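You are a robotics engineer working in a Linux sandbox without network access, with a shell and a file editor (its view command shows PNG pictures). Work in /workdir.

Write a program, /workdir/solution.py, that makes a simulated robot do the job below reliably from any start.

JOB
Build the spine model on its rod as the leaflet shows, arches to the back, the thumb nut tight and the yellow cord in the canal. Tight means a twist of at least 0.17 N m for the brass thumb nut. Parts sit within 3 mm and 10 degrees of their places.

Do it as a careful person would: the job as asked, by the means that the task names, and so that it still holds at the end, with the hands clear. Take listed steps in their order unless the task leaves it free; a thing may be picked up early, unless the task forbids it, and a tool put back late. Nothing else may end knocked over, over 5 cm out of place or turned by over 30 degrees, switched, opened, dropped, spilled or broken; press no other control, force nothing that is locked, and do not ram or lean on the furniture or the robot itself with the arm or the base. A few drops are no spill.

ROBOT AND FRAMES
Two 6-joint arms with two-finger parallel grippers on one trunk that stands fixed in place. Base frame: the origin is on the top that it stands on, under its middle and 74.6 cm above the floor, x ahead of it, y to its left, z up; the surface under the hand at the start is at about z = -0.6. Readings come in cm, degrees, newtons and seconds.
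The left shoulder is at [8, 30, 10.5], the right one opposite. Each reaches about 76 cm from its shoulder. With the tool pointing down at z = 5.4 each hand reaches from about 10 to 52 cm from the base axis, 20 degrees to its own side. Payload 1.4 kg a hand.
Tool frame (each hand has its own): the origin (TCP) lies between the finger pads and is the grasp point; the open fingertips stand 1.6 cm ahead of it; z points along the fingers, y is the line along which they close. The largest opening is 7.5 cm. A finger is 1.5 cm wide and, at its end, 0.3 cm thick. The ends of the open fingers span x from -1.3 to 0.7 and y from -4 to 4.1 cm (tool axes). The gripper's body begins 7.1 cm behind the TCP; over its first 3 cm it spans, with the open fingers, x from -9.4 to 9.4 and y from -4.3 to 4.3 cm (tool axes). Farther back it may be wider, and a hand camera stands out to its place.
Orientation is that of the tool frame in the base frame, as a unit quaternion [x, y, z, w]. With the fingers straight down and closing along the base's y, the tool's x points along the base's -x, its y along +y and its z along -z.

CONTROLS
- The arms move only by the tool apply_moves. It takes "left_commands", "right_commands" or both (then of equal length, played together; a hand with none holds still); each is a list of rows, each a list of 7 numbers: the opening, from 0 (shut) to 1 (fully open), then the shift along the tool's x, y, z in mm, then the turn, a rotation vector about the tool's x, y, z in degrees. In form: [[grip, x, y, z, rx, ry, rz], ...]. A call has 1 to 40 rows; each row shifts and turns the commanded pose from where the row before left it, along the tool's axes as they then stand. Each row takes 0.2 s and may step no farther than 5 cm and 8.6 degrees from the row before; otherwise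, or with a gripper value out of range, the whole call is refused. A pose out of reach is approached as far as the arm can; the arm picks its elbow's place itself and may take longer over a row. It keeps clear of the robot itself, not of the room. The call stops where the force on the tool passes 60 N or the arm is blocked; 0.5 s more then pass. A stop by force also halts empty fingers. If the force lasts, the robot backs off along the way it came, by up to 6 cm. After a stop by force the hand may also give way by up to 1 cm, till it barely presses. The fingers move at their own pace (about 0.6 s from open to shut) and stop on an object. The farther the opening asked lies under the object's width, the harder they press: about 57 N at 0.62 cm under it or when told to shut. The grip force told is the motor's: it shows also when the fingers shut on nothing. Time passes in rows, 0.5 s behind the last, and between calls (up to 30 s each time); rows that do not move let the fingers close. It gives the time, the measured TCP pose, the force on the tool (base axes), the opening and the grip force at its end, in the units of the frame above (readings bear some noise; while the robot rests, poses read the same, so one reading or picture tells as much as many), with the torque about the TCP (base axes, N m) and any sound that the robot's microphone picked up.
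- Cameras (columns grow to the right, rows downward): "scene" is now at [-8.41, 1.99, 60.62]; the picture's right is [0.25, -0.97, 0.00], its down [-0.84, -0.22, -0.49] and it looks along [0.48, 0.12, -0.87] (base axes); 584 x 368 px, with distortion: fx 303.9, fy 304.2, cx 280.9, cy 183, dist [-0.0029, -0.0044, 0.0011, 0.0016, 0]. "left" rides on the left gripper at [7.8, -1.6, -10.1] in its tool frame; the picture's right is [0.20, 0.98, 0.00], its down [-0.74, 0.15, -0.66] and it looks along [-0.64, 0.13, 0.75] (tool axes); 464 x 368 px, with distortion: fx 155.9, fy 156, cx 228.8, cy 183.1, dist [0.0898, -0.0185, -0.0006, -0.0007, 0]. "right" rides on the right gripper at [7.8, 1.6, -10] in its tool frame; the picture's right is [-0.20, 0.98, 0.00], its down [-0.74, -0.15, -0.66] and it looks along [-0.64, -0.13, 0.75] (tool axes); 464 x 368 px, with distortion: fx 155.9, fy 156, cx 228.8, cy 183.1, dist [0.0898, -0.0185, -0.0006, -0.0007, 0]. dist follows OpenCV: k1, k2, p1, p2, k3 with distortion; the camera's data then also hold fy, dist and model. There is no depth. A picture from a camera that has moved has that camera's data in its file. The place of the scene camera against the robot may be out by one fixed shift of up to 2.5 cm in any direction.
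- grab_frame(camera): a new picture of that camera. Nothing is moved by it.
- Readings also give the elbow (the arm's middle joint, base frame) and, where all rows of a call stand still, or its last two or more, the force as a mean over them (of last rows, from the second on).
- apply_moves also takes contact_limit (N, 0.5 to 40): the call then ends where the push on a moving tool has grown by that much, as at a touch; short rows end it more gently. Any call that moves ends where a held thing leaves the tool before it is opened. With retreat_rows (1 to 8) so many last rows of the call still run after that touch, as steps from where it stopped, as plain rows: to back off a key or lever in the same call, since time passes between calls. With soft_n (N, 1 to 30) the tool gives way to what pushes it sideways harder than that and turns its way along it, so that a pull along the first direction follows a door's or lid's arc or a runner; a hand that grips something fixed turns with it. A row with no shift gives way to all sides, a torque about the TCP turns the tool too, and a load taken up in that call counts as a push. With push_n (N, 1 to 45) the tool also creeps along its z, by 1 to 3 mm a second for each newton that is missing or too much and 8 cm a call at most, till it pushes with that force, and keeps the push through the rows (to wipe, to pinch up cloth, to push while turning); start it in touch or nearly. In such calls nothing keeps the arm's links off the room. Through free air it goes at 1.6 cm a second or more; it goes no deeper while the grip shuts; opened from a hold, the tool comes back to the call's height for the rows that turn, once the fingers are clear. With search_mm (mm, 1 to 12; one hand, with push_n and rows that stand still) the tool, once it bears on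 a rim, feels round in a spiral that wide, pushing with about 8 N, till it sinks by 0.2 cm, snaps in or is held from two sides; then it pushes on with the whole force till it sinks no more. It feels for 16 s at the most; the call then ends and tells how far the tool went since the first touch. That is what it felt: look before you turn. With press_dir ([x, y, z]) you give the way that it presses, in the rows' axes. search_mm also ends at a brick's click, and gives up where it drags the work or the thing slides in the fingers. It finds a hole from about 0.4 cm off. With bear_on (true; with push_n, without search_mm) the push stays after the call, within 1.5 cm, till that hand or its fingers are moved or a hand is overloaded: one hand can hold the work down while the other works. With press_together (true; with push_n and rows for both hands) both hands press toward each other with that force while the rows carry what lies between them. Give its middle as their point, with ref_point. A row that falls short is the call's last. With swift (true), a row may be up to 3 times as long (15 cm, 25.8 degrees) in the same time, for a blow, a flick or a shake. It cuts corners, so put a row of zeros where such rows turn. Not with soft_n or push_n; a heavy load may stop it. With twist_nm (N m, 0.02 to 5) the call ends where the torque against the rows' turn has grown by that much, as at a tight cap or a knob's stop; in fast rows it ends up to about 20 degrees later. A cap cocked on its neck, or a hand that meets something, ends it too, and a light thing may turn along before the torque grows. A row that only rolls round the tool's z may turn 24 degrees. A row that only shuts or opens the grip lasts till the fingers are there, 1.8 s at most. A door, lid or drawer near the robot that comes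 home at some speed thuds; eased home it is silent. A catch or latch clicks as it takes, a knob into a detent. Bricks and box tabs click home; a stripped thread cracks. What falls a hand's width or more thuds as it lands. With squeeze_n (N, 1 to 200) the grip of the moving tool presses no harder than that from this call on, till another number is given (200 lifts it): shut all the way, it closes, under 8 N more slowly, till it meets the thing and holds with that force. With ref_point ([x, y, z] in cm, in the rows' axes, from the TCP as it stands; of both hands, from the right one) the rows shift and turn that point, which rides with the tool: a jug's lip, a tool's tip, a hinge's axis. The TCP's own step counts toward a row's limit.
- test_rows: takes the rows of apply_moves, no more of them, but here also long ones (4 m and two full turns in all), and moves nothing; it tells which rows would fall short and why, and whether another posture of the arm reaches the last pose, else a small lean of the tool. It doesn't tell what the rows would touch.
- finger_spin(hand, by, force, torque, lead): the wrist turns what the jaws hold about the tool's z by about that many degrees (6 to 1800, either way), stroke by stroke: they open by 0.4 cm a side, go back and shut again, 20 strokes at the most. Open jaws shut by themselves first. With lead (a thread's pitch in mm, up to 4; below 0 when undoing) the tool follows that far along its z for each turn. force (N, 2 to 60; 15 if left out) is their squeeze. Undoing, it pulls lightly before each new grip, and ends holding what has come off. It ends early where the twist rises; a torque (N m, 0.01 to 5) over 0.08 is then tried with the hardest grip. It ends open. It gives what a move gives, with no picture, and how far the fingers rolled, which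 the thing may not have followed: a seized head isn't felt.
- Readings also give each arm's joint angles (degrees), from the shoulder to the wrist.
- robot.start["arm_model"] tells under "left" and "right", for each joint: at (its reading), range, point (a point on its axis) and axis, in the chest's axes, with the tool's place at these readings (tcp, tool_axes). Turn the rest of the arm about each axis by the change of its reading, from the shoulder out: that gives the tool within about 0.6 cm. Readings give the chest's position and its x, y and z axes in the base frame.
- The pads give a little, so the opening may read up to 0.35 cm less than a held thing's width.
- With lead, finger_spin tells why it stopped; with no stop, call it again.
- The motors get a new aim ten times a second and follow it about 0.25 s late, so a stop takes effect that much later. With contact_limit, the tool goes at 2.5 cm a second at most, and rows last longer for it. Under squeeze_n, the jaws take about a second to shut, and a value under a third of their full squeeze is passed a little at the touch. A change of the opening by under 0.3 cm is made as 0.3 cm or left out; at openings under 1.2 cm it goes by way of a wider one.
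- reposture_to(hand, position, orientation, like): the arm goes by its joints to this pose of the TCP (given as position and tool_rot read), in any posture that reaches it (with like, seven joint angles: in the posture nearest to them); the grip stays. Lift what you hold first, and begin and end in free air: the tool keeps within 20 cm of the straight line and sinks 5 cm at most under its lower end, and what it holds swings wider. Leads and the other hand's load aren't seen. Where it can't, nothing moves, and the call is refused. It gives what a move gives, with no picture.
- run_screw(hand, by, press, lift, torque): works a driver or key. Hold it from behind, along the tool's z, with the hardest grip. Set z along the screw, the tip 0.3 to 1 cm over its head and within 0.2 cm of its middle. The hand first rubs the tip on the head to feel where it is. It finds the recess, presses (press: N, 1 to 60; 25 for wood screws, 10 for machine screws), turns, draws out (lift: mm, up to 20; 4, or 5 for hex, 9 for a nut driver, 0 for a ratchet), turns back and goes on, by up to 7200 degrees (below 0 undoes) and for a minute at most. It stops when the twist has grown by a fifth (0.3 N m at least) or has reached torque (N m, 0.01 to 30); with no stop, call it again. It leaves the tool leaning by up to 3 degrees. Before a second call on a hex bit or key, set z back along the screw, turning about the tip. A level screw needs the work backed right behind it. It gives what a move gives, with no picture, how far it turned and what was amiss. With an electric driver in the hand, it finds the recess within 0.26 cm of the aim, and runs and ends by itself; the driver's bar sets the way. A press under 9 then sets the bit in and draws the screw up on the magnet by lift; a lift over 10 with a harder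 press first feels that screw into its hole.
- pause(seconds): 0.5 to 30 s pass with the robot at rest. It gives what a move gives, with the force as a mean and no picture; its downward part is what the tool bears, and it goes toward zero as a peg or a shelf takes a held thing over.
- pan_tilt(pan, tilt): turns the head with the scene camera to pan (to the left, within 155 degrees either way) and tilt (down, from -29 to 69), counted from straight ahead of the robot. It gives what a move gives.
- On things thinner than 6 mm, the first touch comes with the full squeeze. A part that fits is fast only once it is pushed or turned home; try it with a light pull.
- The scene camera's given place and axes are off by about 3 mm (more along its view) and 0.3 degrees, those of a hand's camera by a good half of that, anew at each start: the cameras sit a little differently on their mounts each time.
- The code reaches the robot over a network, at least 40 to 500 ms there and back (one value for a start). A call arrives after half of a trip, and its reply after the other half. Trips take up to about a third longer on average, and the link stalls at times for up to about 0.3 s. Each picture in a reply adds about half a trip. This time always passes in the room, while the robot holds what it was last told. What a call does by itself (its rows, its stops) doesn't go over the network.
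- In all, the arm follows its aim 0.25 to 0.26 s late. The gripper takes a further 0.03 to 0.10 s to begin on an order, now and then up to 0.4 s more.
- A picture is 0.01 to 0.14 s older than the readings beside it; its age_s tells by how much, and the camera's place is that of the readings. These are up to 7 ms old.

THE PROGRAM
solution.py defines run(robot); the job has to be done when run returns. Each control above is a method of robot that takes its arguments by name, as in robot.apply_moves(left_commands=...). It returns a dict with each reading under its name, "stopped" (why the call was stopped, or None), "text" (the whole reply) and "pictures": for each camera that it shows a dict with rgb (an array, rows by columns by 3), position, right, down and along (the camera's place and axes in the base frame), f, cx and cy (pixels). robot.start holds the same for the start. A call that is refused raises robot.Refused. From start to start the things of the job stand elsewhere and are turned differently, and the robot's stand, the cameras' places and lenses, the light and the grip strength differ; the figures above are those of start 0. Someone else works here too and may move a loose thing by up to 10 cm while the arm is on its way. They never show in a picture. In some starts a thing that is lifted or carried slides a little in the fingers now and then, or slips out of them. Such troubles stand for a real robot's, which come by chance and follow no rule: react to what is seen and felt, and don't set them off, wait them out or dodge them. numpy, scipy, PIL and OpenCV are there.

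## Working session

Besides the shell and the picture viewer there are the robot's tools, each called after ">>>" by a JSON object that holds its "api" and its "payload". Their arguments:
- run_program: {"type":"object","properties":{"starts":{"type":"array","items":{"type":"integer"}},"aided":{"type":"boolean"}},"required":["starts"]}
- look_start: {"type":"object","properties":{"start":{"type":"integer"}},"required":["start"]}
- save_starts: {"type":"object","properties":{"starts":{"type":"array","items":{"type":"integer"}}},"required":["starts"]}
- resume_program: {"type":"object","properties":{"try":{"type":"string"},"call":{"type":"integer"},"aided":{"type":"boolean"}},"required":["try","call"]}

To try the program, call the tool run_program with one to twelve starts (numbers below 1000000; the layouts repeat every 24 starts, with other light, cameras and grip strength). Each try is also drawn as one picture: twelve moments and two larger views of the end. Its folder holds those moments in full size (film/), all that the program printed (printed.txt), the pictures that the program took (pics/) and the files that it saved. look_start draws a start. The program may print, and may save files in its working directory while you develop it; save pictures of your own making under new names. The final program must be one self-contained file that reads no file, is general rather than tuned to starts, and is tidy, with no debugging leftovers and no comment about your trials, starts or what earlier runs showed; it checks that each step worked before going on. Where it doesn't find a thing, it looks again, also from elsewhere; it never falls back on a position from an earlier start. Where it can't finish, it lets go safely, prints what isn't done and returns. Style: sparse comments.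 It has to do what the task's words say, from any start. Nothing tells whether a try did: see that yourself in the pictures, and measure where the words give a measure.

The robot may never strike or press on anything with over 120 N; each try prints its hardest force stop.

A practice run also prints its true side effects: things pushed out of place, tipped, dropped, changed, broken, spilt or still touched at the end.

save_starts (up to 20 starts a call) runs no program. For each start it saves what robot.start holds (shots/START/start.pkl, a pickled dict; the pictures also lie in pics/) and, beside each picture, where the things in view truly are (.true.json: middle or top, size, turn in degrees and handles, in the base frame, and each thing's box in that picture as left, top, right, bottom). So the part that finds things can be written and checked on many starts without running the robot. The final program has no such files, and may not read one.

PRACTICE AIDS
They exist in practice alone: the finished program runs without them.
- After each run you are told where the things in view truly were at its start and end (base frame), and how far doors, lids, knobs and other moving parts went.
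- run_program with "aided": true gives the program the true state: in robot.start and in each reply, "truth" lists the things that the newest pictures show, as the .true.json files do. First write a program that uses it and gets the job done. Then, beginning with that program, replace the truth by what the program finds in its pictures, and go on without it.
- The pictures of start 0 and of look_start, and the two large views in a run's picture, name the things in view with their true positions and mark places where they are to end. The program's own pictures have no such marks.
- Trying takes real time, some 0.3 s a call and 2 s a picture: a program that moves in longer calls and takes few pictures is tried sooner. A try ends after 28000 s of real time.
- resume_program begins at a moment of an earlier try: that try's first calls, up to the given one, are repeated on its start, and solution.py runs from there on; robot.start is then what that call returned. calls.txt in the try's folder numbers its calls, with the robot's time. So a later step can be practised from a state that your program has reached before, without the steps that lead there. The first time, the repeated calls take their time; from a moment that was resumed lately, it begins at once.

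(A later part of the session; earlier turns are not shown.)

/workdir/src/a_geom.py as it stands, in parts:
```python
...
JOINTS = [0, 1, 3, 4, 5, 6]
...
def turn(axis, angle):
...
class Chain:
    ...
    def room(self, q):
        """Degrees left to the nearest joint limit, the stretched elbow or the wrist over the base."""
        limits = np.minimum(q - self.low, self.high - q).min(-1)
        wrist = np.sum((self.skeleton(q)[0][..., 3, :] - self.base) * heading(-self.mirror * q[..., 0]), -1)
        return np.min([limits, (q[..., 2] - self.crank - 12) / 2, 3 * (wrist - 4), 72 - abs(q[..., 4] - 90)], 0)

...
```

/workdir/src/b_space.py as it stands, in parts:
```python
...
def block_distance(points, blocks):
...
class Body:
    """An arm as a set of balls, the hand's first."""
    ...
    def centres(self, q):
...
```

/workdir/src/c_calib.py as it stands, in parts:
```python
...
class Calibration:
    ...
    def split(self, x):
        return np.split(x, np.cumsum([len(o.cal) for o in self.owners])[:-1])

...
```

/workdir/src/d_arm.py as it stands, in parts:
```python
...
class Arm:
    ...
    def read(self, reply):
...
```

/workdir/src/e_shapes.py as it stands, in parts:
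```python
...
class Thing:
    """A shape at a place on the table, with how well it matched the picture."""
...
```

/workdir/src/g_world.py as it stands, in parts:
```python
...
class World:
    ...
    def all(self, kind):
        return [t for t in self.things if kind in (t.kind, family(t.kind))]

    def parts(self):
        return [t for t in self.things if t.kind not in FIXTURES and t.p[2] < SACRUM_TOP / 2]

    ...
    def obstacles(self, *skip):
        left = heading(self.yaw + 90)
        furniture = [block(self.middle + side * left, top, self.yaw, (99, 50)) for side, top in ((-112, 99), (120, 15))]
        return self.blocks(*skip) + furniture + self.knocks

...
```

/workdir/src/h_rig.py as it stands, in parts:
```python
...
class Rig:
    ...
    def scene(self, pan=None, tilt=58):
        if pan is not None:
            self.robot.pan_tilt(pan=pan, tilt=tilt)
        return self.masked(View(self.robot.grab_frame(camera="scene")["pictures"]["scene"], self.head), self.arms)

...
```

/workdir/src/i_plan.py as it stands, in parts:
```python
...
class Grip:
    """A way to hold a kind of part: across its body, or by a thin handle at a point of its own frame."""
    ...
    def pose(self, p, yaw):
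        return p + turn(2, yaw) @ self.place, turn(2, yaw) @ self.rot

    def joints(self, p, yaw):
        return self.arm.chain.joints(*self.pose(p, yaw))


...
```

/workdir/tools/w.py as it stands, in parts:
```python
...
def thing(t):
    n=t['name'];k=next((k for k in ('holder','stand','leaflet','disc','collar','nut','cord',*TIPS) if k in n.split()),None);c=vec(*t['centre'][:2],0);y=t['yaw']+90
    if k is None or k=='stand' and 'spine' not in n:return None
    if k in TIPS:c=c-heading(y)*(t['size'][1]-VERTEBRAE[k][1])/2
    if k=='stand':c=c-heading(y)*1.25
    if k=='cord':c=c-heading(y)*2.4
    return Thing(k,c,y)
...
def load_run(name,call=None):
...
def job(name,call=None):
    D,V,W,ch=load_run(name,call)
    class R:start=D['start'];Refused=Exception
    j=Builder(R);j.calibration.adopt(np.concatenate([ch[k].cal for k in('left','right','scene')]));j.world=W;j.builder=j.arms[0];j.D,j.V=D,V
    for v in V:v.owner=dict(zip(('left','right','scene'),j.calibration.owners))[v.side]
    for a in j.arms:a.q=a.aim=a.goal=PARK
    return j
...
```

```bash
cd /workdir && cat dbg.py; cat tools/pics.py; cat rs.sh; sed -n 1,60p tools/w.py
```

```text
import pickle,time,traceback
np.set_printoptions(suppress=True,precision=2,linewidth=220)
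PICS=[];TRUTH=[];MOV=[];NOW=[0];JOB=[]
def say(*a):print(f'{NOW[0]:.0f}',*[round(float(x),2) if isinstance(x,(float,np.floating)) else x for x in a],flush=True)
class Spy:
    def __init__(s,r):s.r=r;s.start=r.start;s.Refused=r.Refused;s.n=0;TRUTH.append((0,r.start.get('truth') or []))
    def __getattr__(s,k):
        def call(**kw):
            s.n+=1;d=getattr(s.r,k)(**kw);NOW[0]=d.get('clock',NOW[0])
            if d.get('truth') and k=='grab_frame':TRUTH.append((NOW[0],d['truth']))
            d['yaws']=[next((t['yaw'] for t in d.get('truth') or [] if n in t['name']),np.nan) for n in('nut','purple','spine stand')]
            d['stack']=[t for t in d.get('truth') or [] if t['centre'][2]>4.5 and any(n in t['name'] for n in('disc','vert','collar','nut'))]
            if k!='grab_frame':
                MOV.append((s.n,k,kw,{a:b for a,b in d.items() if a not in('pictures','text','truth')}))
                extra=[l for l in d['text'].split('\n') if l and not l.startswith(('clock','left_','right_','chest','head','left joints','right joints'))]
                if extra and k=='apply_moves' or d['stopped']:say('  !!',s.n,d['stopped'],extra)
            return d
        return call
_view=View.__init__
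def _v(s,picture,owner,q=None,play=0.0,opening=0.0):
    _view(s,picture,owner,q,play,opening);j=JOB[0];s.index=len(PICS)
    PICS.append(dict(pic=dict(picture,rgb=cv2.imencode('.png',picture['rgb'])[1]),side='scene' if q is None else 'left' if owner.mirror>0 else 'right',q=q,play=play,opening=opening,t=NOW[0],qs=[a.q for a in j.arms],cal=owner.cal.copy()))
View.__init__=_v
def true(kind,p):
    c=[t for t in TRUTH[-1][1] if kind in t['name'].split() and 'holder' not in t['name']]
    if c:t=min(c,key=lambda t:norm(t['centre']-p));return np.array(t['centre']),t['yaw'],t.get('tilt')
def save(j):pickle.dump(dict(cals=[o.cal for o in j.calibration.owners],things=[vars(t) for t in j.world.things],middle=j.world.middle,yaw=j.world.yaw,top=j.top,mids=[a.middle for a in j.arms],builder=j.builder and j.builder.side,n=j.robot.n),open(f'S{j.robot.n}.pkl','wb'))
def hook(cls,name,after=None,before=None):
    f=getattr(cls,name)
    def g(s,*a,**k):
        if before:before(s,*a)
        r=f(s,*a,**k)
        if after:after(s,r,*a)
        return r
    setattr(cls,name,g)
def things(s):return ' '.join(f'{t.kind[:3]}({t.p[0]:.0f},{t.p[1]:.0f}){t.score:.2f}' for t in s.world.things)+f' missing {s.world.missing()}'
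hook(Rig,'__init__',lambda s,r,*a:JOB.append(s))
hook(Rig,'survey',lambda s,r:say('survey',things(s)))
hook(Rig,'calibrate',lambda s,r,*a:say('cal',r*156,len(s.calibration.pairs),len(s.calibration.marks),*[a.middle[1] for a in s.arms]))
hook(Rig,'explore',lambda s,r:say('explored',things(s)),lambda s:say('explore',s.world.missing()))
hook(Builder,'prepare',lambda s,r:say('prepared',s.builder.side,s.stand.p,s.stand.yaw,things(s)))
hook(Handler,'inspect',lambda s,r,t,g,a:say(' look',len(PICS)-1,t.kind,r,t.p[:2],(t.p-s._p)[:2],t.yaw,t.score,true(t.kind,t.p)),lambda s,t,*a:setattr(s,'_p',t.p))
hook(Handler,'pick',lambda s,r,t,g:say(' pick',t.kind,g.arm.side,g.twist,g.tilt,'open',g.arm.opening,'off',s.held.offset-g.pose(t.p,t.yaw)[1].T@(t.p-g.pose(t.p,t.yaw)[0])))
hook(Handler,'put',lambda s,r,p,y:say(' put',p[:2],y))
hook(Arm,'hover',lambda s,r,p,rot,off,tol:say('  hover',s.robot.n-s._n,'at',(s.carried(off)-JOB[0].stand.p)@turn(2,JOB[0].stand.yaw),'err',p-s.carried(off),'bias',s.bias),lambda s,*a:setattr(s,'_n',s.robot.n))
hook(Builder,'slide',lambda s,r,z:say('  seat',(s.builder.carried(s.held.offset)-s.stand.p)@turn(2,s.stand.yaw),s.top,s.builder.reply[s.builder.side+'_ft_force']))
for _n in('mount','tighten','lay_cord'):hook(Builder,_n,None,lambda s,*a,n=_n:(say('==',n,*a[:1],'call',s.robot.n),save(s)))
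_run=run
def main(robot):_run(robot)
def run(robot):
    try:main(Spy(robot))
    except Exception:print(traceback.format_exc())
    say('end',time.process_time())
    pickle.dump(dict(pics=PICS,truth=TRUTH,mov=MOV,start={k:v for k,v in robot.start.items() if k!='pictures'}),open('D.pkl','wb'));print(' '*3000)

_loc=locate
def locate(v,m,g,*a):
    r=_loc(v,m,g,*a)
    if a==(11,):say('  track',g.kind,g.p[:2],r.p[:2],r.score)
    if a==(11,32) and r.score>.6 and (norm(r.p-g.p)>.8 or abs(r.yaw-g.yaw)>2):say('  stand',(r.p-g.p)[:2],r.yaw-g.yaw,r.score)
    return r
hook(Builder,'find_rod',lambda s,r:say('rod',s.stand.p,s.stand.p-s._p),lambda s:setattr(s,'_p',s.stand.p.copy()))
hook(Builder,'snug',lambda s,r,*a:say('snug',max(r)))
hook(Builder,'probe',lambda s,r,p,rot,off,*a:say('  probe',r,(p-s.stand.p)@turn(2,s.stand.yaw),(s.builder.carried(off)-s.stand.p)@turn(2,s.stand.yaw)))
hook(Builder,'gauge',lambda s,r,*a:say('gauge',r))
def after(s,r,*a):
    s.builder.view()
    if not a:say('final',*[(t['name'][:9],t['centre'],t['yaw'],t.get('tilt')) for t in TRUTH[-1][1] if any(n in t['name'] for n in('cord model','nut','purple'))])
hook(Builder,'mount',after);hook(Builder,'lay_cord',after)
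def traced(n):
    f=getattr(Builder,n)
    def g(s,*a):
        try:return f(s,*a)
        except Trouble:raise
        except Exception:print(traceback.format_exc());raise
    setattr(Builder,n,g)
for _n in('prepare','mount','tighten','lay_cord','recover','rest'):traced(_n)
import glob,os,sys
d=sorted(glob.glob('/workdir/runs/*'+sys.argv[1]))[-1];a0,a1=map(float,sys.argv[2:4])
C=[l.split() for l in open(d+'/calls.txt')];g=[c for c in C if 'grab' in c[3]]
P=sorted(glob.glob(d+'/pics/*.png'),key=lambda f:int(os.path.basename(f).split('_')[0]));P=dict(zip([c[0] for c in g],P[len(P)-len(g):]))
print(' '.join(f"{c[0]}@{float(c[1]):.0f}"+(':'+os.path.basename(P[c[0]])[:-4] if c[0] in P else ':sync' if 'repos' in c[3] else '') for c in C if a0<float(c[1])<a1))
#!/bin/sh
# rs.sh RUN STATECALL script.py : solution.py that starts from a saved state; script defines go(j)
cd /workdir; python3 - "$@" > /tmp/rs.py <<'P'
import sys,glob,base64
d=sorted(glob.glob(f'/workdir/runs/*{sys.argv[1]}'))[-1]
print('import base64\nS=pickle.loads(base64.b64decode(%r))'%base64.b64encode(open(f'{d}/S{sys.argv[2]}.pkl','rb').read()))
print('''def main(robot):
    j=Builder(robot);j.calibration.adopt(np.concatenate(S['cals']))
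    W=j.world=World.__new__(World);W.knocks=[];W.middle,W.yaw,W.refuted,W.things=S['middle'],S['yaw'],[],[]
    for t in S['things']:x=Thing('disc',[0,0,0]);x.__dict__.update(t);W.things.append(x)
    j.builder=j.arms[S['builder']=='right']
    for a,m in zip(j.arms,S.get('mids',[])):a.middle=m
    for a in j.arms:a.sync();a.grip=min(a.opening/7.5,1)
    go(j)''')
P
./mk.sh dbg.py /tmp/rs.py $3
import sys,pickle,json,glob,os,time
for _f in sorted(glob.glob('/workdir/src/[a-w]_*.py')):exec(compile(open(_f).read(),_f,'exec'))
np.set_printoptions(suppress=True,precision=2,linewidth=170)
def mont(ims,cols,out='v/a.png'):
    H=max(i.shape[0] for i in ims);W=max(i.shape[1] for i in ims)
    M=np.zeros(((len(ims)+cols-1)//cols*H,cols*W,3),np.uint8)
    for k,i in enumerate(ims):
        if i.ndim==2:i=np.dstack([i]*3)
        M[k//cols*H:k//cols*H+i.shape[0],k%cols*W:k%cols*W+i.shape[1]]=i
    cv2.imwrite(out,M[:,:,::-1])
def warp(cam,P,img=None):
    uv=cam.project(P).astype(np.float32);return cv2.remap(cam.rgb if img is None else img,uv[...,0],uv[...,1],cv2.INTER_CUBIC)
def ld(f):return pickle.load(open(f,'rb'))
def thing(t):
    n=t['name'];k=next((k for k in ('holder','stand','leaflet','disc','collar','nut','cord',*TIPS) if k in n.split()),None);c=vec(*t['centre'][:2],0);y=t['yaw']+90
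    if k is None or k=='stand' and 'spine' not in n:return None
    if k in TIPS:c=c-heading(y)*(t['size'][1]-VERTEBRAE[k][1])/2
    if k=='stand':c=c-heading(y)*1.25
    if k=='cord':c=c-heading(y)*2.4
    return Thing(k,c,y)
def draw(v,things,s=2,col=(255,0,255),im=None):
    im=cv2.resize(v.rgb,None,fx=s,fy=s,interpolation=cv2.INTER_CUBIC) if im is None else im
    for t in things:
        for pts,l in t.shape.solids:
            uv=(v.project(pts@turn(2,t.yaw).T+t.p)+.5)*s-.5;cv2.polylines(im,[cv2.convexHull((uv*16).astype(np.int32))],True,col,1,cv2.LINE_AA,4)
    return im
def crop(v,t,size=300,others=()):
    uv=v.project(t.shape.points@turn(2,t.yaw).T+t.p);c=(uv.min(0)+uv.max(0))/2;s=min(size/(np.ptp(uv,axis=0).max()*1.15+6),8)
    im=cv2.getRectSubPix(draw(v,[t,*others],s),(size,size),tuple(map(float,(c+.5)*s)));cv2.putText(im,'%s %.2f'%(t.kind,t.score),(2,12),0,.45,(255,255,0));return im
def load_run(name,call=None):
    d=sorted(glob.glob(f'/workdir/runs/*{name}'))[-1];D=ld(d+'/D.pkl')
    ch={s:Chain(D['start'],s) for s in('left','right')};ch['scene']=Head()
    Ss=sorted(glob.glob(d+'/S*.pkl'),key=lambda f:int(os.path.basename(f)[1:-4]));S=ld(d+f'/S{call}.pkl' if call else Ss[0]) if Ss else None
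    if S:
        for k,c in zip(('left','right','scene'),S['cals']):ch[k].cal=c
    V=[]
    for p in D['pics']:
        v=View(dict(p['pic'],rgb=cv2.imdecode(p['pic']['rgb'],1)),ch[p['side']],p['q'],p['play'],p['opening']);v.t=p['t'];v.side=p['side']
        balls=np.vstack([np.c_[Body(ch[s],7.5).centres(q),Body(ch[s],7.5).radii] for s,q in zip(('left','right'),p['qs']) if s!=p['side']])
        v.robot=frame_blocks(ch['left'],12.0),balls*[1,1,1,1.25];V.append(v)
    W=World.__new__(World);W.knocks=[]
    if S:
        W.middle,W.yaw,W.refuted,W.things=S['middle'],S['yaw'],[],[]
        for t in S['things']:x=Thing.__new__(Thing);x.__dict__.update(t);W.things.append(x)
    return D,V,W,ch
def job(name,call=None):
    D,V,W,ch=load_run(name,call)
    class R:start=D['start'];Refused=Exception
    j=Builder(R);j.calibration.adopt(np.concatenate([ch[k].cal for k in('left','right','scene')]));j.world=W;j.builder=j.arms[0];j.D,j.V=D,V
    for v in V:v.owner=dict(zip(('left','right','scene'),j.calibration.owners))[v.side]
    for a in j.arms:a.q=a.aim=a.goal=PARK
    return j
def scatter(P,title,w=380,h=280):
    im=np.full((h,w,3),255,np.uint8);xy=np.array([p[:2] for p in P],float);lo,hi=xy.min(0),xy.max(0)
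    f=lambda x,y:(int(35+(x-lo[0])/(hi[0]-lo[0])*(w-45)),int(h-20-(y-lo[1])/(hi[1]-lo[1])*(h-40)))
    for a in(0,1):
        st=10**np.floor(np.log10((hi[a]-lo[a])/1.6))
        for t in np.arange(np.ceil(lo[a]/st),hi[a]/st)*st:
            p,q=(f(t,lo[1]),f(t,hi[1])) if a==0 else (f(lo[0],t),f(hi[0],t));cv2.line(im,p,q,(225,225,225));cv2.putText(im,f'{t:.2g}',(p[0]-10,h-5) if a==0 else (0,p[1]+4),0,.35,(0,0,0))
    for p in P:cv2.circle(im,f(*p[:2]),2 if len(p)<4 or p[3] else 3,p[2],-1 if len(p)<4 or p[3] else 1)
```

```bash
cd /workdir && for s in 244 316 292 268; do echo == $s; grep -n -B1 -A4 -m1 'look .* blue' runs/062_start$s/printed.txt | cut -c1-200; done; grep ' X ' runs/062_start{292,302,291}/printed.txt | cut -c1-230 | head -50; python3 tools/pics.py 062_start292 168 205; cat tools/miss.py
```

```text
== 244
7-168 explored sta(34,21)0.83 lea(57,41)0.74 hol(44,-18)0.83 gre(19,19)0.82 red(37,42)0.87 pur(18,60)0.83 nut(37,5)0.81 cor(43,2)0.76 dis(16,8)0.88 dis(13,-1)0.88 dis(28,36)0.87 dis(25,6)0.87 dis(49,-
8:179  look 26 blue True [56.94 69.78] [0.6  0.23] 85.04 0.86 (array([57.3, 72.1,  1.1]), -4.0, 0)
9-187   Z 2 0.28 63.89
10-Trouble: the fingers missed the blue
11-209  look 28 blue False [58.07 71.25] [1.13 1.47] 80.21 0.86 (array([58.6, 73.4,  1.1]), -10.0, 0)
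12-219  look 30 blue True [58.65 71.16] [ 0.58 -0.09] 80.97 0.86 (array([58.6, 73.4,  1.1]), -10.0, 0)
== 316
7-169 explored sta(34,21)0.80 lea(57,41)0.71 hol(44,-18)0.85 gre(19,19)0.81 red(37,42)0.86 pur(19,60)0.82 nut(38,5)0.81 cor(44,2)0.77 dis(13,-1)0.88 dis(49,-1)0.76 dis(17,8)0.87 dis(26,6)0.85 dis(28,3
8:182  look 25 blue True [57.74 69.68] [1.13 0.16] 86.06 0.73 (array([57.3, 72.1,  1.1]), -4.0, 0)
9-188   Z 0 -0.09 63.8
10-Trouble: the fingers missed the blue
11-215  look 28 blue False [57.74 69.68] [0. 0.] 86.06 0.73 (array([61.6, 74.4,  1.1]), 28.0, 0)
12-215 explore ['vertebra']
== 292
7-165 explored sta(34,21)0.84 lea(57,41)0.80 hol(44,-18)0.84 gre(19,19)0.86 red(37,42)0.88 pur(18,59)0.86 nut(38,5)0.82 cor(45,2)0.79 dis(13,-1)0.89 dis(17,8)0.89 dis(26,6)0.88 dis(49,-1)0.86 dis(50,9
8:173  look 25 blue True [56.63 69.3 ] [0.31 0.02] 84.8 0.87 (array([57.3, 72.1,  1.1]), -4.0, 0)
9-179   Z 0 -0.02 63.2
10-Trouble: the fingers missed the blue
11-201  look 27 blue False [58.25 70.63] [1.62 1.33] 95.01 0.87 (array([58.3, 73.3,  1.1]), 5.0, 0)
12-212  look 29 blue True [58.6  70.93] [0.35 0.29] 95.61 0.87 (array([58.3, 73.3,  1.1]), 5.0, 0)
== 268
7-222 explored sta(34,21)0.81 lea(57,41)0.73 hol(44,-18)0.83 red(37,42)0.85 gre(19,19)0.76 pur(18,60)0.81 nut(38,5)0.81 cor(44,2)0.79 dis(13,-1)0.88 dis(17,8)0.88 dis(49,-2)0.80 dis(26,6)0.86 dis(28,3
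8:235  look 31 blue True [57.37 69.35] [ 0.68 -0.16] 86.15 0.75 (array([57.3, 72.1,  1.1]), -4.0, 0)
9-243   Z 2 -0.01 63.5
10-Trouble: the fingers missed the blue
11-267  look 33 blue False [61.79 72.83] [4.42 3.48] 108.66 0.8 (array([60.6, 74.9,  1.1]), 18.0, 0)
12-277  look 35 blue True [61.6  72.47] [-0.19 -0.36] 108.21 0.84 (array([60.6, 74.9,  1.1]), 18.0, 0)
runs/062_start292/printed.txt:304 X turning 116
runs/062_start292/printed.txt:312 X jaws 37 5.53 [22.75 -7.76  2.32] [0.5, 0.4, 0.9] (array([24.3, -7. ,  4.3]), -61.0, 90)
runs/062_start292/printed.txt:2124 X face orange False [ -7. -47. -33.] (array([22.3, 47.1,  1.2]), 135.0, 0)
runs/062_start302/printed.txt:219 X turning 87
runs/062_start302/printed.txt:232 X jaws 32 5.54 [ 20.73 -47.22   2.68] [-1.0, 1.1, 1.7] (array([ 21. , -46.7,   3.7]), -1.0, 90)
runs/062_start302/printed.txt:1904 X turning 477
runs/062_start302/printed.txt:2124 X face red False [ -6. -64. -43.] (array([ 16. , -11.8,   0.6]), 113.0, 0)
runs/062_start291/printed.txt:186 X turning 74
runs/062_start291/printed.txt:195 X jaws 27 5.54 [41.2  50.41  2.38] [0.7, -0.2, 0.2] (array([42.4, 49.2,  3.6]), -166.0, 90)
runs/062_start291/printed.txt:1538 X turning 444
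runs/062_start291/printed.txt:1546 X jaws 165 5.74 [41.21 50.27  2.82] [-1.9, -3.1, 1.8] (array([42.4, 49.1,  3.6]), -165.0, 90)
55@170:sync 56@173 57@173:070_left 58@177 59@178 60@179 61@181 62@182 63@183 64@184:sync 65@186 66@191 67@191:082_scene 68@197:sync 69@201 70@201:085_left 71@203:087_scene
import glob,os,sys,re
for r in sys.argv[1:]:
    d=sorted(glob.glob('/workdir/runs/*'+r))[-1]
    C=[l.split() for l in open(d+'/calls.txt')];g=[c for c in C if 'grab' in c[3]]
    P=sorted(glob.glob(d+'/pics/*.png'),key=lambda f:int(os.path.basename(f).split('_')[0]));P=dict(zip([c[0] for c in g],P[len(P)-len(g):]))
    s=''.join('S' if 'scene' in P.get(c[0],'') else 'H' if c[0] in P else 'y' if 'repos' in c[3] else 'm' for c in C)
    for m in re.finditer('H(m{4,6})ym{1,3}S(y?m+H)',s):
        print(r,C[m.start()][:2],len(m[1]),*[os.path.basename(P[C[i][0]]) for i in range(m.start(),m.end()) if C[i][0] in P])
```

```bash
cd /workdir && cat > tools/far.py <<'E'
exec(open('/workdir/tools/w.py').read())
for r in sys.argv[1:]:
    D,V,W,ch=load_run(r)
    L=[l for l in open(sorted(glob.glob(f'/workdir/runs/*{r}'))[-1]+'/printed.txt') if ' look ' in l and 'blue True' in l]
    for l in L[:3]:
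        t0=float(l.split()[0]);k=int(l.split()[2]);ch['left'].cal=D['pics'][k]['cal']
        tr=[t for t in min(D['truth'],key=lambda x:abs(x[0]-t0))[1] if 'blue' in t['name'].split() and 'vert' in t['name']][0];T=thing(tr)
        print(r,l.strip()[:70],'true',T.p,T.yaw)
        for n,c,kw,d in [m for m in D['mov'] if t0<m[3]['clock']<t0+13 and 'left_commands' in m[2]]:
            q=np.array(d['left_joint angles'])[JOINTS];p,R=ch['left'].pose(q);M=turn(2,T.yaw)
            print('  ',n,len(kw['left_commands']),'tip',(p+1.6*R[:,2]-T.p)@M,'z',R[:,2]@M,'y',R[:,1]@M,'open',d['left_opening'],d['left_ft_force'])
            if d['left_opening']<1:break
E
python3 tools/far.py 062_start244 062_start316 062_start292 062_start268
```

```text
062_start244 179  look 26 blue True [56.94 69.78] [0.6  0.23] 85.04 0.86 (array([57 true [57.1  69.26  0.  ] 86.0
   58 12 tip [-13.79   6.81  15.32] z [ 0.04 -0.5  -0.87] y [1.   0.07 0.  ] open 7.5 [-6.8, -4.3, -4.6]
   60 7 tip [4.11 4.02 6.16] z [ 0.36 -0.58 -0.73] y [0.93 0.14 0.35] open 2.16 [3.0, 2.5, 0.4]
   61 3 tip [3.96 4.27 1.38] z [ 0.35 -0.57 -0.74] y [0.93 0.14 0.33] open 2.16 [-1.5, -2.3, -0.9]
   62 2 tip [4.06 4.19 1.3 ] z [ 0.35 -0.58 -0.74] y [0.93 0.14 0.34] open 2.16 [-0.6, 2.1, 3.6]
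   63 1 tip [4.19 4.33 1.46] z [ 0.36 -0.58 -0.73] y [0.93 0.14 0.35] open 2.16 [4.0, 2.4, 0.1]
   64 1 tip [4.09 3.96 1.42] z [ 0.36 -0.59 -0.72] y [0.93 0.14 0.35] open 2.16 [4.9, 5.7, 2.2]
   65 4 tip [4.15 2.96 1.88] z [ 0.36 -0.59 -0.72] y [0.93 0.14 0.35] open 2.16 [-3.8, -3.0, -0.5]
   66 1 tip [4.13 2.89 1.9 ] z [ 0.37 -0.59 -0.72] y [0.92 0.14 0.35] open 0.0 [-2.3, -1.8, 0.5]
062_start244 219  look 30 blue True [58.65 71.16] [ 0.58 -0.09] 80.97 0.86 (array([ true [58.11 70.59  0.  ] 80.0
   79 7 tip [3.78 3.95 4.43] z [ 0.56 -0.49 -0.67] y [0.8  0.52 0.3 ] open 2.14 [-2.3, -2.4, -0.6]
   80 3 tip [4.05 3.77 1.44] z [ 0.57 -0.5  -0.65] y [0.8  0.52 0.3 ] open 2.12 [0.0, -0.7, -0.6]
   81 2 tip [3.94 3.75 1.45] z [ 0.57 -0.5  -0.65] y [0.8  0.52 0.3 ] open 2.12 [0.8, 2.2, 2.7]
   82 1 tip [3.86 3.63 1.47] z [ 0.57 -0.5  -0.65] y [0.8  0.52 0.3 ] open 2.12 [6.7, 7.6, 0.0]
   83 1 tip [3.95 3.74 1.49] z [ 0.58 -0.5  -0.64] y [0.8  0.52 0.31] open 2.12 [3.6, 3.9, 1.0]
   84 4 tip [4.23 2.45 1.95] z [ 0.58 -0.51 -0.64] y [0.8  0.52 0.31] open 2.14 [-5.6, -4.4, -0.5]
   85 1 tip [4.29 2.51 2.01] z [ 0.58 -0.5  -0.64] y [0.8  0.52 0.31] open 0.0 [-3.6, -2.4, -0.8]
062_start316 182  look 25 blue True [57.74 69.68] [1.13 0.16] 86.06 0.73 (array([57 true [57.1  69.26  0.  ] 86.0
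   58 4 tip [3.18 3.39 4.57] z [ 0.32 -0.66 -0.68] y [ 0.9   0.44 -0.01] open 2.11 [1.0, 1.6, -0.8]
   59 3 tip [3.39 3.27 1.77] z [ 0.33 -0.66 -0.67] y [0.9  0.44 0.  ] open 2.11 [2.0, 2.9, 1.5]
   60 2 tip [3.33 3.31 0.94] z [ 0.33 -0.67 -0.67] y [ 0.9   0.44 -0.  ] open 2.11 [-2.8, -2.5, 1.3]
   61 4 tip [3.96 2.19 2.07] z [ 0.33 -0.68 -0.66] y [0.9  0.44 0.  ] open 2.11 [-5.6, -5.4, 0.0]
   62 1 tip [4.11 2.07 2.47] z [ 0.33 -0.68 -0.65] y [0.9  0.44 0.  ] open 0.0 [-3.4, -2.8, 1.0]
062_start316 283  look 36 blue True [63.41 72.52] [-0.01  0.01] 117.52 0.87 (array( true [62.94 71.88  0.  ] 118.0
   90 1 tip [ 8.99 11.    9.94] z [ 0.38 -0.6  -0.71] y [ 0.85  0.53 -0.  ] open 7.5 [-3.9, -2.0, -0.7]
   92 8 tip [4.2  2.92 6.45] z [-0.03 -0.8  -0.6 ] y [ 0.93 -0.24  0.29] open 2.2 [-4.1, -3.5, -0.4]
   93 3 tip [4.16 2.96 2.52] z [-0.03 -0.8  -0.6 ] y [ 0.93 -0.25  0.29] open 2.2 [4.1, 5.9, 1.7]
   94 2 tip [4.14 2.49 2.21] z [-0.03 -0.81 -0.58] y [ 0.92 -0.25  0.3 ] open 2.2 [-0.9, -0.4, 2.3]
   95 1 tip [4.19 2.4  2.24] z [-0.03 -0.82 -0.58] y [ 0.92 -0.24  0.3 ] open 2.18 [3.4, 3.8, 4.7]
   96 1 tip [4.21 2.3  2.16] z [-0.03 -0.82 -0.57] y [ 0.92 -0.24  0.3 ] open 2.18 [1.1, 1.4, 4.5]
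   97 1 tip [4.17 2.46 1.76] z [-0.03 -0.81 -0.58] y [ 0.92 -0.24  0.3 ] open 3.39 [0.1, 0.6, 1.5]
062_start292 173  look 25 blue True [56.63 69.3 ] [0.31 0.02] 84.8 0.87 (array([57. true [57.1  69.26  0.  ] 86.0
   58 7 tip [3.52 4.4  5.83] z [ 0.31 -0.6  -0.74] y [0.94 0.07 0.34] open 2.14 [-6.6, -6.2, -1.8]
   59 3 tip [3.67 4.38 1.68] z [ 0.31 -0.6  -0.74] y [0.94 0.07 0.34] open 2.14 [6.3, 6.2, 1.6]
   60 2 tip [3.6  4.52 1.09] z [ 0.31 -0.61 -0.73] y [0.94 0.07 0.34] open 2.15 [-1.3, -1.1, 2.2]
   61 4 tip [3.43 3.19 1.94] z [ 0.32 -0.61 -0.72] y [0.93 0.07 0.35] open 2.14 [-8.8, -7.0, -1.4]
   62 1 tip [3.42 3.16 1.85] z [ 0.31 -0.61 -0.73] y [0.94 0.07 0.35] open 0.0 [-5.4, -4.1, -0.1]
062_start292 212  look 29 blue True [58.6  70.93] [0.35 0.29] 95.61 0.87 (array([58 true [58.55 70.46  0.  ] 95.0
   73 11 tip [6.32 7.71 6.23] z [ 0.58 -0.41 -0.71] y [ 0.58  0.82 -0.  ] open 7.45 [-0.6, -1.0, -0.2]
   75 4 tip [3.09 3.89 4.69] z [ 0.32 -0.66 -0.68] y [ 0.89  0.45 -0.01] open 2.11 [7.9, 8.1, 0.9]
   76 3 tip [3.06 3.9  1.43] z [ 0.33 -0.66 -0.68] y [ 0.89  0.45 -0.  ] open 2.11 [1.0, 2.4, 0.6]
   77 2 tip [3.32 3.76 1.39] z [ 0.33 -0.67 -0.67] y [0.9  0.45 0.  ] open 2.11 [3.2, 2.1, 0.1]
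   78 1 tip [3.47 3.53 1.61] z [ 0.34 -0.67 -0.66] y [0.9  0.44 0.01] open 2.11 [1.3, 1.7, 0.2]
   79 1 tip [3.31 3.62 0.93] z [ 0.34 -0.67 -0.66] y [0.89 0.45 0.  ] open 2.11 [2.6, 2.2, 1.2]
   80 4 tip [3.98 2.38 1.81] z [ 0.34 -0.68 -0.65] y [0.9  0.44 0.01] open 2.11 [-4.8, -5.6, -0.6]
   81 1 tip [3.98 2.38 1.96] z [ 0.34 -0.68 -0.65] y [0.9  0.44 0.01] open 0.0 [-4.3, -3.8, -0.2]
062_start292 263  look 34 blue True [59.82 80.62] [-0.08  0.4 ] -131.94 0.8 (array( true [59.91 80.32  0.  ] 228.0
   95 5 tip [13.6  -2.15 13.85] z [-0.7   0.04 -0.72] y [-0.06 -1.   -0.  ] open 7.47 [3.9, 4.1, -0.5]
   97 4 tip [ 4.33 -0.25  6.28] z [-0.83  0.15 -0.54] y [ 0.01 -0.96 -0.28] open 2.18 [-3.2, -2.6, 1.2]
   98 3 tip [ 4.71 -0.22  2.93] z [-0.8   0.15 -0.59] y [ 0.02 -0.96 -0.28] open 2.18 [4.1, 3.9, 1.5]
   99 2 tip [ 4.9  -0.18  1.41] z [-0.78  0.15 -0.6 ] y [ 0.03 -0.96 -0.28] open 2.19 [-4.0, -5.0, 1.0]
   100 1 tip [ 4.86 -0.15  1.17] z [-0.78  0.15 -0.6 ] y [ 0.04 -0.96 -0.29] open 2.18 [-5.0, -4.1, 0.3]
   101 1 tip [ 4.87 -0.3   1.11] z [-0.78  0.15 -0.61] y [ 0.04 -0.96 -0.29] open 0.76 [-5.7, -5.0, 0.2]
062_start268 235  look 31 blue True [57.37 69.35] [ 0.68 -0.16] 86.15 0.75 (array([ true [57.1  69.26  0.  ] 86.0
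   72 4 tip [2.84 3.72 4.77] z [ 0.33 -0.66 -0.68] y [ 0.89  0.45 -0.  ] open 2.21 [6.2, 5.4, 0.1]
   73 3 tip [3.07 3.78 1.98] z [ 0.33 -0.67 -0.67] y [0.9  0.45 0.  ] open 2.21 [2.8, 2.9, 1.0]
   74 2 tip [3.1  3.57 1.51] z [ 0.33 -0.67 -0.66] y [0.9  0.44 0.  ] open 2.21 [0.2, 1.2, 1.0]
   75 1 tip [3.01 3.52 1.3 ] z [ 0.33 -0.67 -0.66] y [0.9  0.44 0.01] open 2.21 [-1.7, -0.4, 1.3]
   76 1 tip [3.05 3.4  1.02] z [ 0.33 -0.67 -0.66] y [0.9  0.44 0.  ] open 2.21 [1.2, 0.2, 1.0]
   77 4 tip [3.64 2.3  0.75] z [ 0.33 -0.67 -0.67] y [0.9  0.44 0.  ] open 2.21 [-9.0, -7.7, -0.5]
   78 1 tip [3.59 2.19 0.82] z [ 0.33 -0.67 -0.66] y [0.9  0.44 0.  ] open 0.0 [-2.2, -0.5, 1.2]
062_start268 277  look 35 blue True [61.6  72.47] [-0.19 -0.36] 108.21 0.84 (array( true [61.48 72.19  0.  ] 108.0
   91 5 tip [3.85 3.69 6.16] z [ 0.25 -0.76 -0.6 ] y [0.96 0.09 0.28] open 2.13 [-7.8, -6.8, -1.3]
   92 3 tip [3.93 3.64 2.78] z [ 0.25 -0.76 -0.6 ] y [0.96 0.09 0.28] open 2.13 [0.1, 0.3, 0.8]
   93 2 tip [3.72 3.77 1.07] z [ 0.25 -0.75 -0.61] y [0.96 0.09 0.28] open 2.13 [-2.5, -1.9, 2.7]
   94 4 tip [3.5  2.55 1.13] z [ 0.26 -0.75 -0.6 ] y [0.95 0.1  0.29] open 2.13 [-5.4, -4.2, 0.3]
   95 1 tip [3.5  2.46 1.02] z [ 0.26 -0.75 -0.61] y [0.95 0.09 0.29] open 0.81 [-3.6, -2.4, -0.5]
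062_start268 305  look 37 blue True [27.03 51.12] [-0.45  2.17] 182.23 0.84 (array( true [27.45 51.1   0.  ] 182.0
   106 14 tip [ 0.03 -0.12  6.11] z [-0.78 -0.   -0.62] y [-0. -1.  0.] open 5.51 [1.1, 2.0, 1.1]
   107 3 tip [-0.04 -0.19  2.7 ] z [-0.79 -0.   -0.62] y [-0. -1.  0.] open 5.51 [-1.7, 1.1, 1.8]
   108 2 tip [-0.01 -0.1   1.7 ] z [-0.79 -0.01 -0.61] y [ 0.01 -1.    0.  ] open 5.51 [-0.1, -0.6, 1.5]
   109 1 tip [-0.03 -0.14  1.64] z [-0.79 -0.01 -0.61] y [ 0.01 -1.    0.  ] open 4.24 [-0.4, 1.2, 1.0]
   110 4 tip [-0.08  0.14  6.41] z [-0.79 -0.   -0.61] y [ 0.01 -1.   -0.  ] open 4.24 [0.3, -0.2, -2.8]
```

```bash
cd /workdir; grep -E 'pick (red|orange|yellow|green|blue|purple) .* open (0|1)\.' runs/0[3-6]*/printed.txt | cut -c1-120; cat tools/marg.py; cat src/b_space.py
```

```text
runs/036_start53/printed.txt:773  pick purple left 0 0 open 0.84 off [ 0.06 -0.   -0.08]
runs/037_start66/printed.txt:636  pick green right 0 12 open 0.88 off [-0.2   0.    0.09]
runs/037_start68/printed.txt:730  pick purple left 0 0 open 0.86 off [-0.14 -0.    0.  ]
runs/038_start103/printed.txt:488  pick yellow right 0 0 open 0.84 off [0.06 0.   0.23]
runs/040_start127/printed.txt:432  pick yellow right 0 0 open 0.86 off [-0.06 -0.   -0.1 ]
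runs/058_start220/printed.txt:861  pick blue left -80 44 open 0.7 off [1.12 4.36 0.14]
runs/058_start221/printed.txt:862  pick purple left 0 0 open 0.88 off [ 0.13  0.   -0.03]
runs/058_start223/printed.txt:510  pick yellow right 0 0 open 0.86 off [-0.04  0.    0.05]
runs/060_start244/printed.txt:806  pick blue left -84 44 open 0.7 off [ 1.21  4.25 -0.21]
runs/061_start268/printed.txt:981  pick blue left -80 44 open 0.68 off [-0.21 -0.    0.17]
runs/061_start295/printed.txt:433  pick yellow right 0 0 open 0.88 off [ 0.04 -0.    0.04]
runs/062_start268/printed.txt:288  pick blue left -104 48 open 0.81 off [-0.17 -0.   -0.08]
runs/062_start292/printed.txt:272  pick blue left 201 48 open 0.76 off [ 0.    0.   -0.05]
import sys;sys.path.insert(0,'tools')
from limit import *
rng=np.random.default_rng(0);C=[]
for d in glob.glob('runs/05[48]_*')+glob.glob('runs/04[01]_*'):
    S=ld(sorted(glob.glob(d+'/S*.pkl'),key=lambda f:int(os.path.basename(f)[1:-4]))[0]);L=ld('v/layouts.pkl')[int(d.split('start')[1])%24][2]
    sh=np.median([min((t['p']-u[1] for u in L if u[0]=='disc'),key=norm) for t in S['things'] if t['kind']=='disc'],0);C.append((S['cals'],sh))
for n in map(int,sys.argv[1:]):
    j=setup(n);P=j.world.parts();F=[t for t in j.world.things if t not in P]
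    for t in P:
        j.world.things=F+[t];p0=t.p.copy();E=[];c=360//(t.shape.period or 15);al=np.arange(c)*360/c
        for k in rng.permutation(len(C))[:24]:
            for a,cal in zip(j.arms,C[k][0]):a.chain.cal=cal
            for u in j.world.things:u.p=u.p+C[k][1]
            e=(np.inf,)
            for ways,en in((plain_ways,11),(odd_ways,20),(fine_ways,0)):
                e=min(e,min(((2*j.effort(t,g,t.p,t.yaw+al)+g.cost).min(),g.arm.side[0],g.twist,g.tilt) for g in[Grip(a,t.kind,*y) for a in j.arms for y in ways(t.kind)]))
                if e[0]<en:break
            for u in j.world.things:u.p=u.p-C[k][1]
            E.append(e)
            if e[0]<7:break
        if max(E)[0]>14:print(n,t.kind,p0[:2].round(),*['%.0f'%e[0] for e in sorted(E)],sorted(E)[len(E)//2][1:],flush=True)


class Trouble(Exception):
    """A step did not go as planned; the caller may look again and retry."""


class Knock(Trouble):
    """The arm has met something hard."""


def block(centre, top, yaw=0.0, half=(0.0, 0.0), radius=0.0):
    """An upright obstacle: a rectangle with rounded corners that rises to top."""
    return [centre[0], centre[1], yaw, half[0], half[1], radius, top]


def block_distance(points, blocks):
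    x, y, yaw, a, b, radius, top = np.array(blocks, np.float32).T
    points = points.astype(np.float32)
    dx, dy = points[..., :1] - x, points[..., 1:2] - y
    c, s = np.cos(np.radians(yaw)), np.sin(np.radians(yaw))
    u, v = np.maximum(abs(c * dx + s * dy) - a, 0), np.maximum(abs(c * dy - s * dx) - b, 0)
    side, above = np.sqrt(u * u + v * v) - radius, points[..., 2:] - top
    outside = np.sqrt(np.maximum(side, 0) ** 2 + np.maximum(above, 0) ** 2)
    return (outside + np.minimum(np.maximum(side, above), 0)).min(-1)


def frame_blocks(chain, pole=75.0):
    frame = [block((0, 0), 3.5, radius=5.8), block((-2, 0), pole, half=(2, 0), radius=4.0)]
    for foot in (chain.base, chain.base * [1, -1, 1]):
        frame += [block(foot, 16.0, radius=7.0), block(foot, 2.6, half=(3.8, 10.2), radius=0.6)]
    return frame


def finger_balls(opening):
    half = opening / 2
    shape = [(0.0, 0.0, 1.0, 0.7), (-0.3, 0.3, 0.0, 0.9), (-1.0, 0.5, -1.0, 1.1),
             (-0.8, 0.9, -3.0, 1.3), (-3.0, 0.9, -3.0, 1.4),
             (-1.0, 1.2, -5.5, 1.7), (-4.2, 1.2, -5.5, 1.8), (-7.5, 1.2, -6.6, 1.7)]
    return np.array([(x, s * (half + y), z, r) for x, y, z, r in shape for s in (-1, 1)])


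def hand_balls(mirror):
    rails = [(x, y, -8.4, 1.8) for x in (-1.2, -4.4, -7.7) for y in (-3, 0, 3)]
    motor = [(-4.4, 0, -11.5, 3.2), (-4.4, 0, -16.0, 3.5)]
    camera = [(x, -mirror * y, -11.2, r) for x, y, r in ((0.5, 0.7, 0.9), (3, 1.0, 0.9), (5.5, 1.3, 0.9))]
    return np.array(rails + motor + camera + [(8.5, -mirror * 1.75, -11.0, 1.75)])


class Body:
    """An arm as a set of balls, the hand's first."""

    ARM_RADII = np.array([3.8, 4.6, 3.8, 3.5, 3.5, 4.5, 5.5, 4.2, 3.8, 3.8])
    ARM_MARGINS = np.array([0.0, 1.5, 2.3, 2.5, 2.5, 2.6, 1.7, 1.0, 1.0, 0.5])

    def __init__(self, chain, opening, load=None):
        self.chain = chain
        self.load = np.zeros((0, 4)) if load is None else load
        self.tool = np.vstack([self.load, finger_balls(opening), hand_balls(chain.mirror)])
        self.radii = np.r_[self.tool[:, 3], self.ARM_RADII]

    def centres(self, q):
        p, rot = self.chain.pose(q)
        hand = p[..., None, :] + self.tool[:, :3] @ np.swapaxes(rot, -1, -2)
        shoulder, elbow, knuckle, wrist = np.moveaxis(self.chain.skeleton(q)[0], -2, 0)
        across = heading(90 - self.chain.mirror * q[..., 0])
        motor = wrist + 6.0 * np.cross(unit(wrist - knuckle), across)
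        arm = ([motor] + [knuckle + t * (elbow - knuckle) for t in np.linspace(0, 1, 6)]
               + [elbow + t * (shoulder - elbow) for t in (0.25, 0.5, 0.75)])
        return np.concatenate([hand, np.stack(arm, -2)], -2)

    def clearance(self, q, blocks, others=None):
        """The least gap to the table, the blocks, the robot's own frame and the other arm."""
        c, r, n = self.centres(q), self.radii, len(self.tool)
        free = block_distance(c, blocks) - r
        free[..., n:] -= self.ARM_MARGINS
        gaps = [free.min(-1), (c[..., 2] - r)[..., len(self.load) + 6:].min(-1)]
        gaps.append((block_distance(c[..., :-3, :], frame_blocks(self.chain)) - r[:-3]).min(-1))
        gaps.append((norm(c[..., :n, None, :] - c[..., None, -6:, :]) - r[:n, None] - r[-6:]).min((-1, -2)) - 0.5)
        if others is not None:
            gaps.append((norm(c[..., ::2, None, :] - others[:, :3]) - r[::2, None] - others[:, 3]).min((-1, -2)) - 4)
        return np.where(self.chain.room(q) > 1, np.min(gaps, 0), -9)

    def height(self, q):
        return (self.centres(q)[..., 2] - self.radii).min(-1)


def between(a, b, step=2.0):
    return np.linspace(a, b, int(abs(b - a).max() / step) + 2)[1:]


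def route(chain, start, goal, free):
    """Corners of a free path in joint space, from two trees that grow toward each other."""
    rng = np.random.default_rng(0)
    weight = np.array([1, 1, 1, 0.6, 0.4, 0.3])

    def grow(tree, target):
        branch = min(tree, key=lambda b: norm((b[-1] - target) * weight))
        steps = between(branch[-1], target)
        good = np.cumprod(free(steps)).sum()
        reached = good == len(steps)
        if reached or good > 2:
            tree.append(branch + [steps[-1 if reached else good * 2 // 3]])
        return reached

    trees = [[start]], [[goal]]
    if grow(trees[0], goal):
        return [goal]
    for i in range(600):
        target = start + rng.uniform() * (goal - start) + rng.normal(0, rng.uniform(5, 45), 6)
        if i % 6 < 2:
            p, rot = chain.pose((start, goal)[i % 2])
            target = chain.joints(p + rng.uniform([-7, -7, 0], [7, 7, 14]), rot)
        grow(trees[i % 2], target)
        if grow(trees[1 - i % 2], trees[i % 2][-1][-1]):
            break
    else:
        return None
    corners = trees[0][-1] + trees[1][-1][-2::-1]
    for _ in range(2):
        points = np.vstack([corners[0]] + [between(a, b, 12) for a, b in zip(corners, corners[1:])])
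        kept = [0]
        while kept[-1] < len(points) - 1:
            ahead = range(len(points) - 1, kept[-1] + 1, -1)
            kept.append(next((k for k in ahead if free(between(points[kept[-1]], points[k])).all()), kept[-1] + 1))
        corners = list(points[kept[::-1]])
    return corners[1:]
```

```bash
cd /workdir && cat src/h_rig.py | sed -n 1,130p
```

```text
PARK = np.array([0.0, -35, 90, 20, 90, 0])


class Rig:
    """Both arms and the cameras: moves through free air and keeps the world up to date."""

    def __init__(self, robot):
        self.robot, self.head = robot, Head()
        self.arms = [Arm(robot, side) for side in ("left", "right")]
        self.calibration = Calibration([arm.chain for arm in self.arms] + [self.head])
        self.world = self.held = None
        self.failed, self.fallen, self.inverted = [], set(), set()
        self.rng = np.random.default_rng(1)

    def balls(self, arm, q):
        body = Body(arm.chain, Arm.SPAN)
        return np.c_[body.centres(q), body.radii]

    def other(self, arm):
        return self.arms[arm is self.arms[0]]

    def gaps(self, arm, q, blocks, opening=Arm.SPAN):
        """Clearance at each posture, with the other arm parked."""
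        gaps, possible = np.full(q.shape[:-1], -9.0), arm.chain.room(q) > 2
        if possible.any():
            gaps[possible] = Body(arm.chain, opening).clearance(q[possible], blocks, self.balls(self.other(arm), PARK))
        return gaps

    def mistrust(self, arm, q):
        return sum(8.0 * (abs(q - bad).max(-1) < 14) for owner, bad in self.failed if owner is arm)

    def forgive(self):
        """Where no way is left, the places that gave trouble may be tried again."""
        self.failed, self.world.knocks = [], []

    def travel(self, arm, goal, alone=True):
        other = self.other(arm)
        if alone:
            self.park(other)
        load = self.held.balls() if self.held and self.held.grip.arm is arm else None
        body, others = Body(arm.chain, max(arm.opening, arm.grip * Arm.SPAN), load), self.balls(other, other.q)
        blocks = [b for b in self.world.obstacles() if b[-1] > 2.7]
        ends = np.array([arm.goal, goal])

        def gap(q):
            return np.minimum(body.clearance(q, blocks, others), body.height(q) - 2.0)

        def free(q):
            apart = abs(q[:, None] - ends).max(-1)
            trusted = (apart.min(-1) < 30) | (self.mistrust(arm, q) == 0)
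            return trusted & (gap(q) > np.minimum(margin, (at_ends + margin / 30 * apart).min(-1)))

        at_ends = gap(ends) - 0.3
        for margin in (2.5, 1.0):
            corners = route(arm.chain, *ends, free)
            if corners:
                return self.swing(arm, arm.sweep(corners))
        self.forgive()
        raise Trouble("no free way for the arm")

    def swing(self, arm, path):
        """Follow a path; where the arm is stopped, note the place and go back."""
        try:
            arm.follow(path[1:])
        except Trouble as trouble:
            p = arm.pose()[0]
            if isinstance(trouble, Knock) and block_distance(p, frame_blocks(arm.chain)) > 10:
                self.world.knocks.append(block(p, p[2] + 10, radius=6))
            if not arm.lost:
                self.failed.append((arm, arm.q))
                arm.follow(path[abs(path - arm.q).max(1).argmin()::-1])
            raise

    def park(self, arm):
        if abs(arm.q - PARK).max() > 3:
            self.travel(arm, PARK, alone=False)

    def rest(self):
        for arm in self.arms:
            self.park(arm)

    def fold(self, arm):
        """Draw the hand in over its own base and raise it, before anything is known of the table."""
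        arm.sync()
        yaw = bearing(arm.pose()[0] - arm.chain.base)
        near = arm.chain.base * [1, 1, 0] + 20 * heading(yaw)
        corners = [arm.chain.joints(near + z * UP, attitude(yaw, tilt)) for z, tilt in ((16, 0), (32, 55))]
        arm.follow(arm.sweep(corners + [PARK])[1:])

    def masked(self, view, arms):
        balls = np.vstack([self.balls(arm, arm.q) for arm in arms])
        view.robot = frame_blocks(arms[0].chain, 12.0), balls * [1, 1, 1, 1.25]
        return view

    def scene(self, pan=None, tilt=58):
        if pan is not None:
            self.robot.pan_tilt(pan=pan, tilt=tilt)
        return self.masked(View(self.robot.grab_frame(camera="scene")["pictures"]["scene"], self.head), self.arms)

    def shot(self, arm, q):
        if not self.held:
            arm.grip = 1.0
        self.travel(arm, q)
        return self.masked(arm.view(), [self.other(arm)])

    def tour(self, arm, postures):
        views, left = [], list(postures)
        while left:
            try:
                views.append(self.shot(arm, left.pop(int(abs(left - arm.q).max(1).argmin()))))
            except Trouble as trouble:
                print(f"A view is left out: {trouble}")
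        return views

    def lookouts(self, arm, count, low, high):
        """Random free postures: bearing toward the other arm, reach, height, turn, tilt and lean."""
        way, reach, z, yaw, tilt, lean = self.rng.uniform(low, high, (count, 6)).T
        way = -arm.chain.mirror * way
        p = arm.chain.base * [1, 1, 0] + heading(way) * reach[:, None] + np.outer(z, UP)
        q = arm.chain.joints(p, attitude(way + yaw, tilt) @ turn(0, lean))
        return q[(self.gaps(arm, q, self.world.obstacles()) > 5) & (Body(arm.chain, Arm.SPAN).height(q) > 9)]

    def survey(self):
        for arm in self.arms:
            self.fold(arm)
        views = [self.scene(pan) for pan in (40, -40, 0)]
        self.world = World(views)
        self.world.search(views)
```

```bash
cd /workdir && cat > tools/scan4.py <<'E'
exec(open('/workdir/tools/w.py').read())
j=job('061_start268');D=j.D
for t in D['truth'][0][1]:
    if 'leaflet' in t['name']:print({k:t[k] for k in t if k!='box'})
L=j.world.all('leaflet')[0];print(L.p,L.yaw)
t=Thing('blue',[57.1,69.26,0],86.);a=j.arms[0]
ob=j.world.obstacles(*j.world.parts())
print(len(ob))
for twist in(-15,-25,-35,-45):
  for lean in(-35,-25,-14,0,14,25,35):
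    s=''
    for tilt in(30,36,44,51,58):
        g=Grip(a,'blue',twist,tilt,lean);q=g.joints(t.p,t.yaw);r=a.chain.room(q)
        B=Body(a.chain,g.opening);c=B.centres(q);f=block_distance(c,ob)-B.radii;f[len(B.tool):]-=B.ARM_MARGINS
        s+=f'  {r:5.0f} {f.min():5.1f}#{f.argmin()-len(B.tool):3d}' if r>0 else ' '*17
    print(twist,lean,s)
E
python3 tools/scan4.py; python3 - <<'E'
import cv2,glob,numpy as np
a=cv2.imread('/workdir/runs/062_start292/pics/082_scene.png');b=cv2.imread('/workdir/runs/062_start292/pics/070_left.png')
print(sorted(glob.glob('/workdir/runs/062_start292/pics/0[01]*'))[:6])
c=cv2.imread(sorted(glob.glob('/workdir/runs/062_start292/pics/0*scene.png'))[0])
cv2.imwrite('/workdir/v/a.png',np.hstack([c,b]))
E
```

```text
[56.45 40.81  0.  ] 0.5226415351660109
15
-15 -35                                                                                      
-15 -25                                                                                      
-15 -14                                                                                      
-15 0                                                          7  -3.8#  0     16  -3.8#  0
-15 14                                        11  -1.8# -1     18  -1.8# -1     24  -2.1# -6
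-15 25                        5  -1.8# -1     16  -1.8# -1     22  -1.8# -1     27  -1.8# -1
-15 35                       10  -0.3# -1     19  -1.3# -1     24  -1.4# -1     28  -1.8# -1
-25 -35                                                                                      
-25 -25                                                                                      
-25 -14                                                                          11  -3.8#  0
-25 0                                                         13  -3.1#  0     20  -3.0# -6
-25 14                                        11  -1.8# -1     19  -1.8# -1     25  -1.8# -1
-25 25                                        14  -1.0# -1     21  -1.2# -1     26  -1.8# -1
-25 35                        1   1.2# -1     14   0.4# -1     21  -0.6# -1     26  -0.6# -1
-35 -35                                                                                      
-35 -25                                                                           9  -3.8#  0
-35 -14                                                          9  -3.8#  0     18  -3.8#  0
-35 0                                         5  -1.8# -1     16  -1.8# -1     23  -2.2# -6
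-35 14                                        10  -1.0# -1     19  -1.2# -1     25  -1.8# -1
-35 25                                         9   0.6# -1     18  -0.3# -1     24  -0.4# -1
-35 35                                         7   1.5# -1     16   0.8# -1     22   0.8# -1
-45 -35                                                                          11  -3.8#  0
-45 -25                                                          9  -3.8#  0     18  -3.8#  0
-45 -14                                         1  -3.2# -5     15  -3.3#  0     22  -3.2# -6
-45 0                                         7  -1.1# -1     17  -1.2# -1     24  -1.8# -1
-45 14                                         6   0.6# -1     17  -0.3# -1     24  -0.3# -1
-45 25                                                         14   1.1# -1     21   1.1# -1
-45 35                                                          8   2.8# -1     16   2.6#-21
['/workdir/runs/062_start292/pics/000_left.json', '/workdir/runs/062_start292/pics/000_left.png', '/workdir/runs/062_start292/pics/000_right.json', '/workdir/runs/062_start292/pics/000_right.png', '/workdir/runs/062_start292/pics/000_scene.json', '/workdir/runs/062_start292/pics/000_scene.png']
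```

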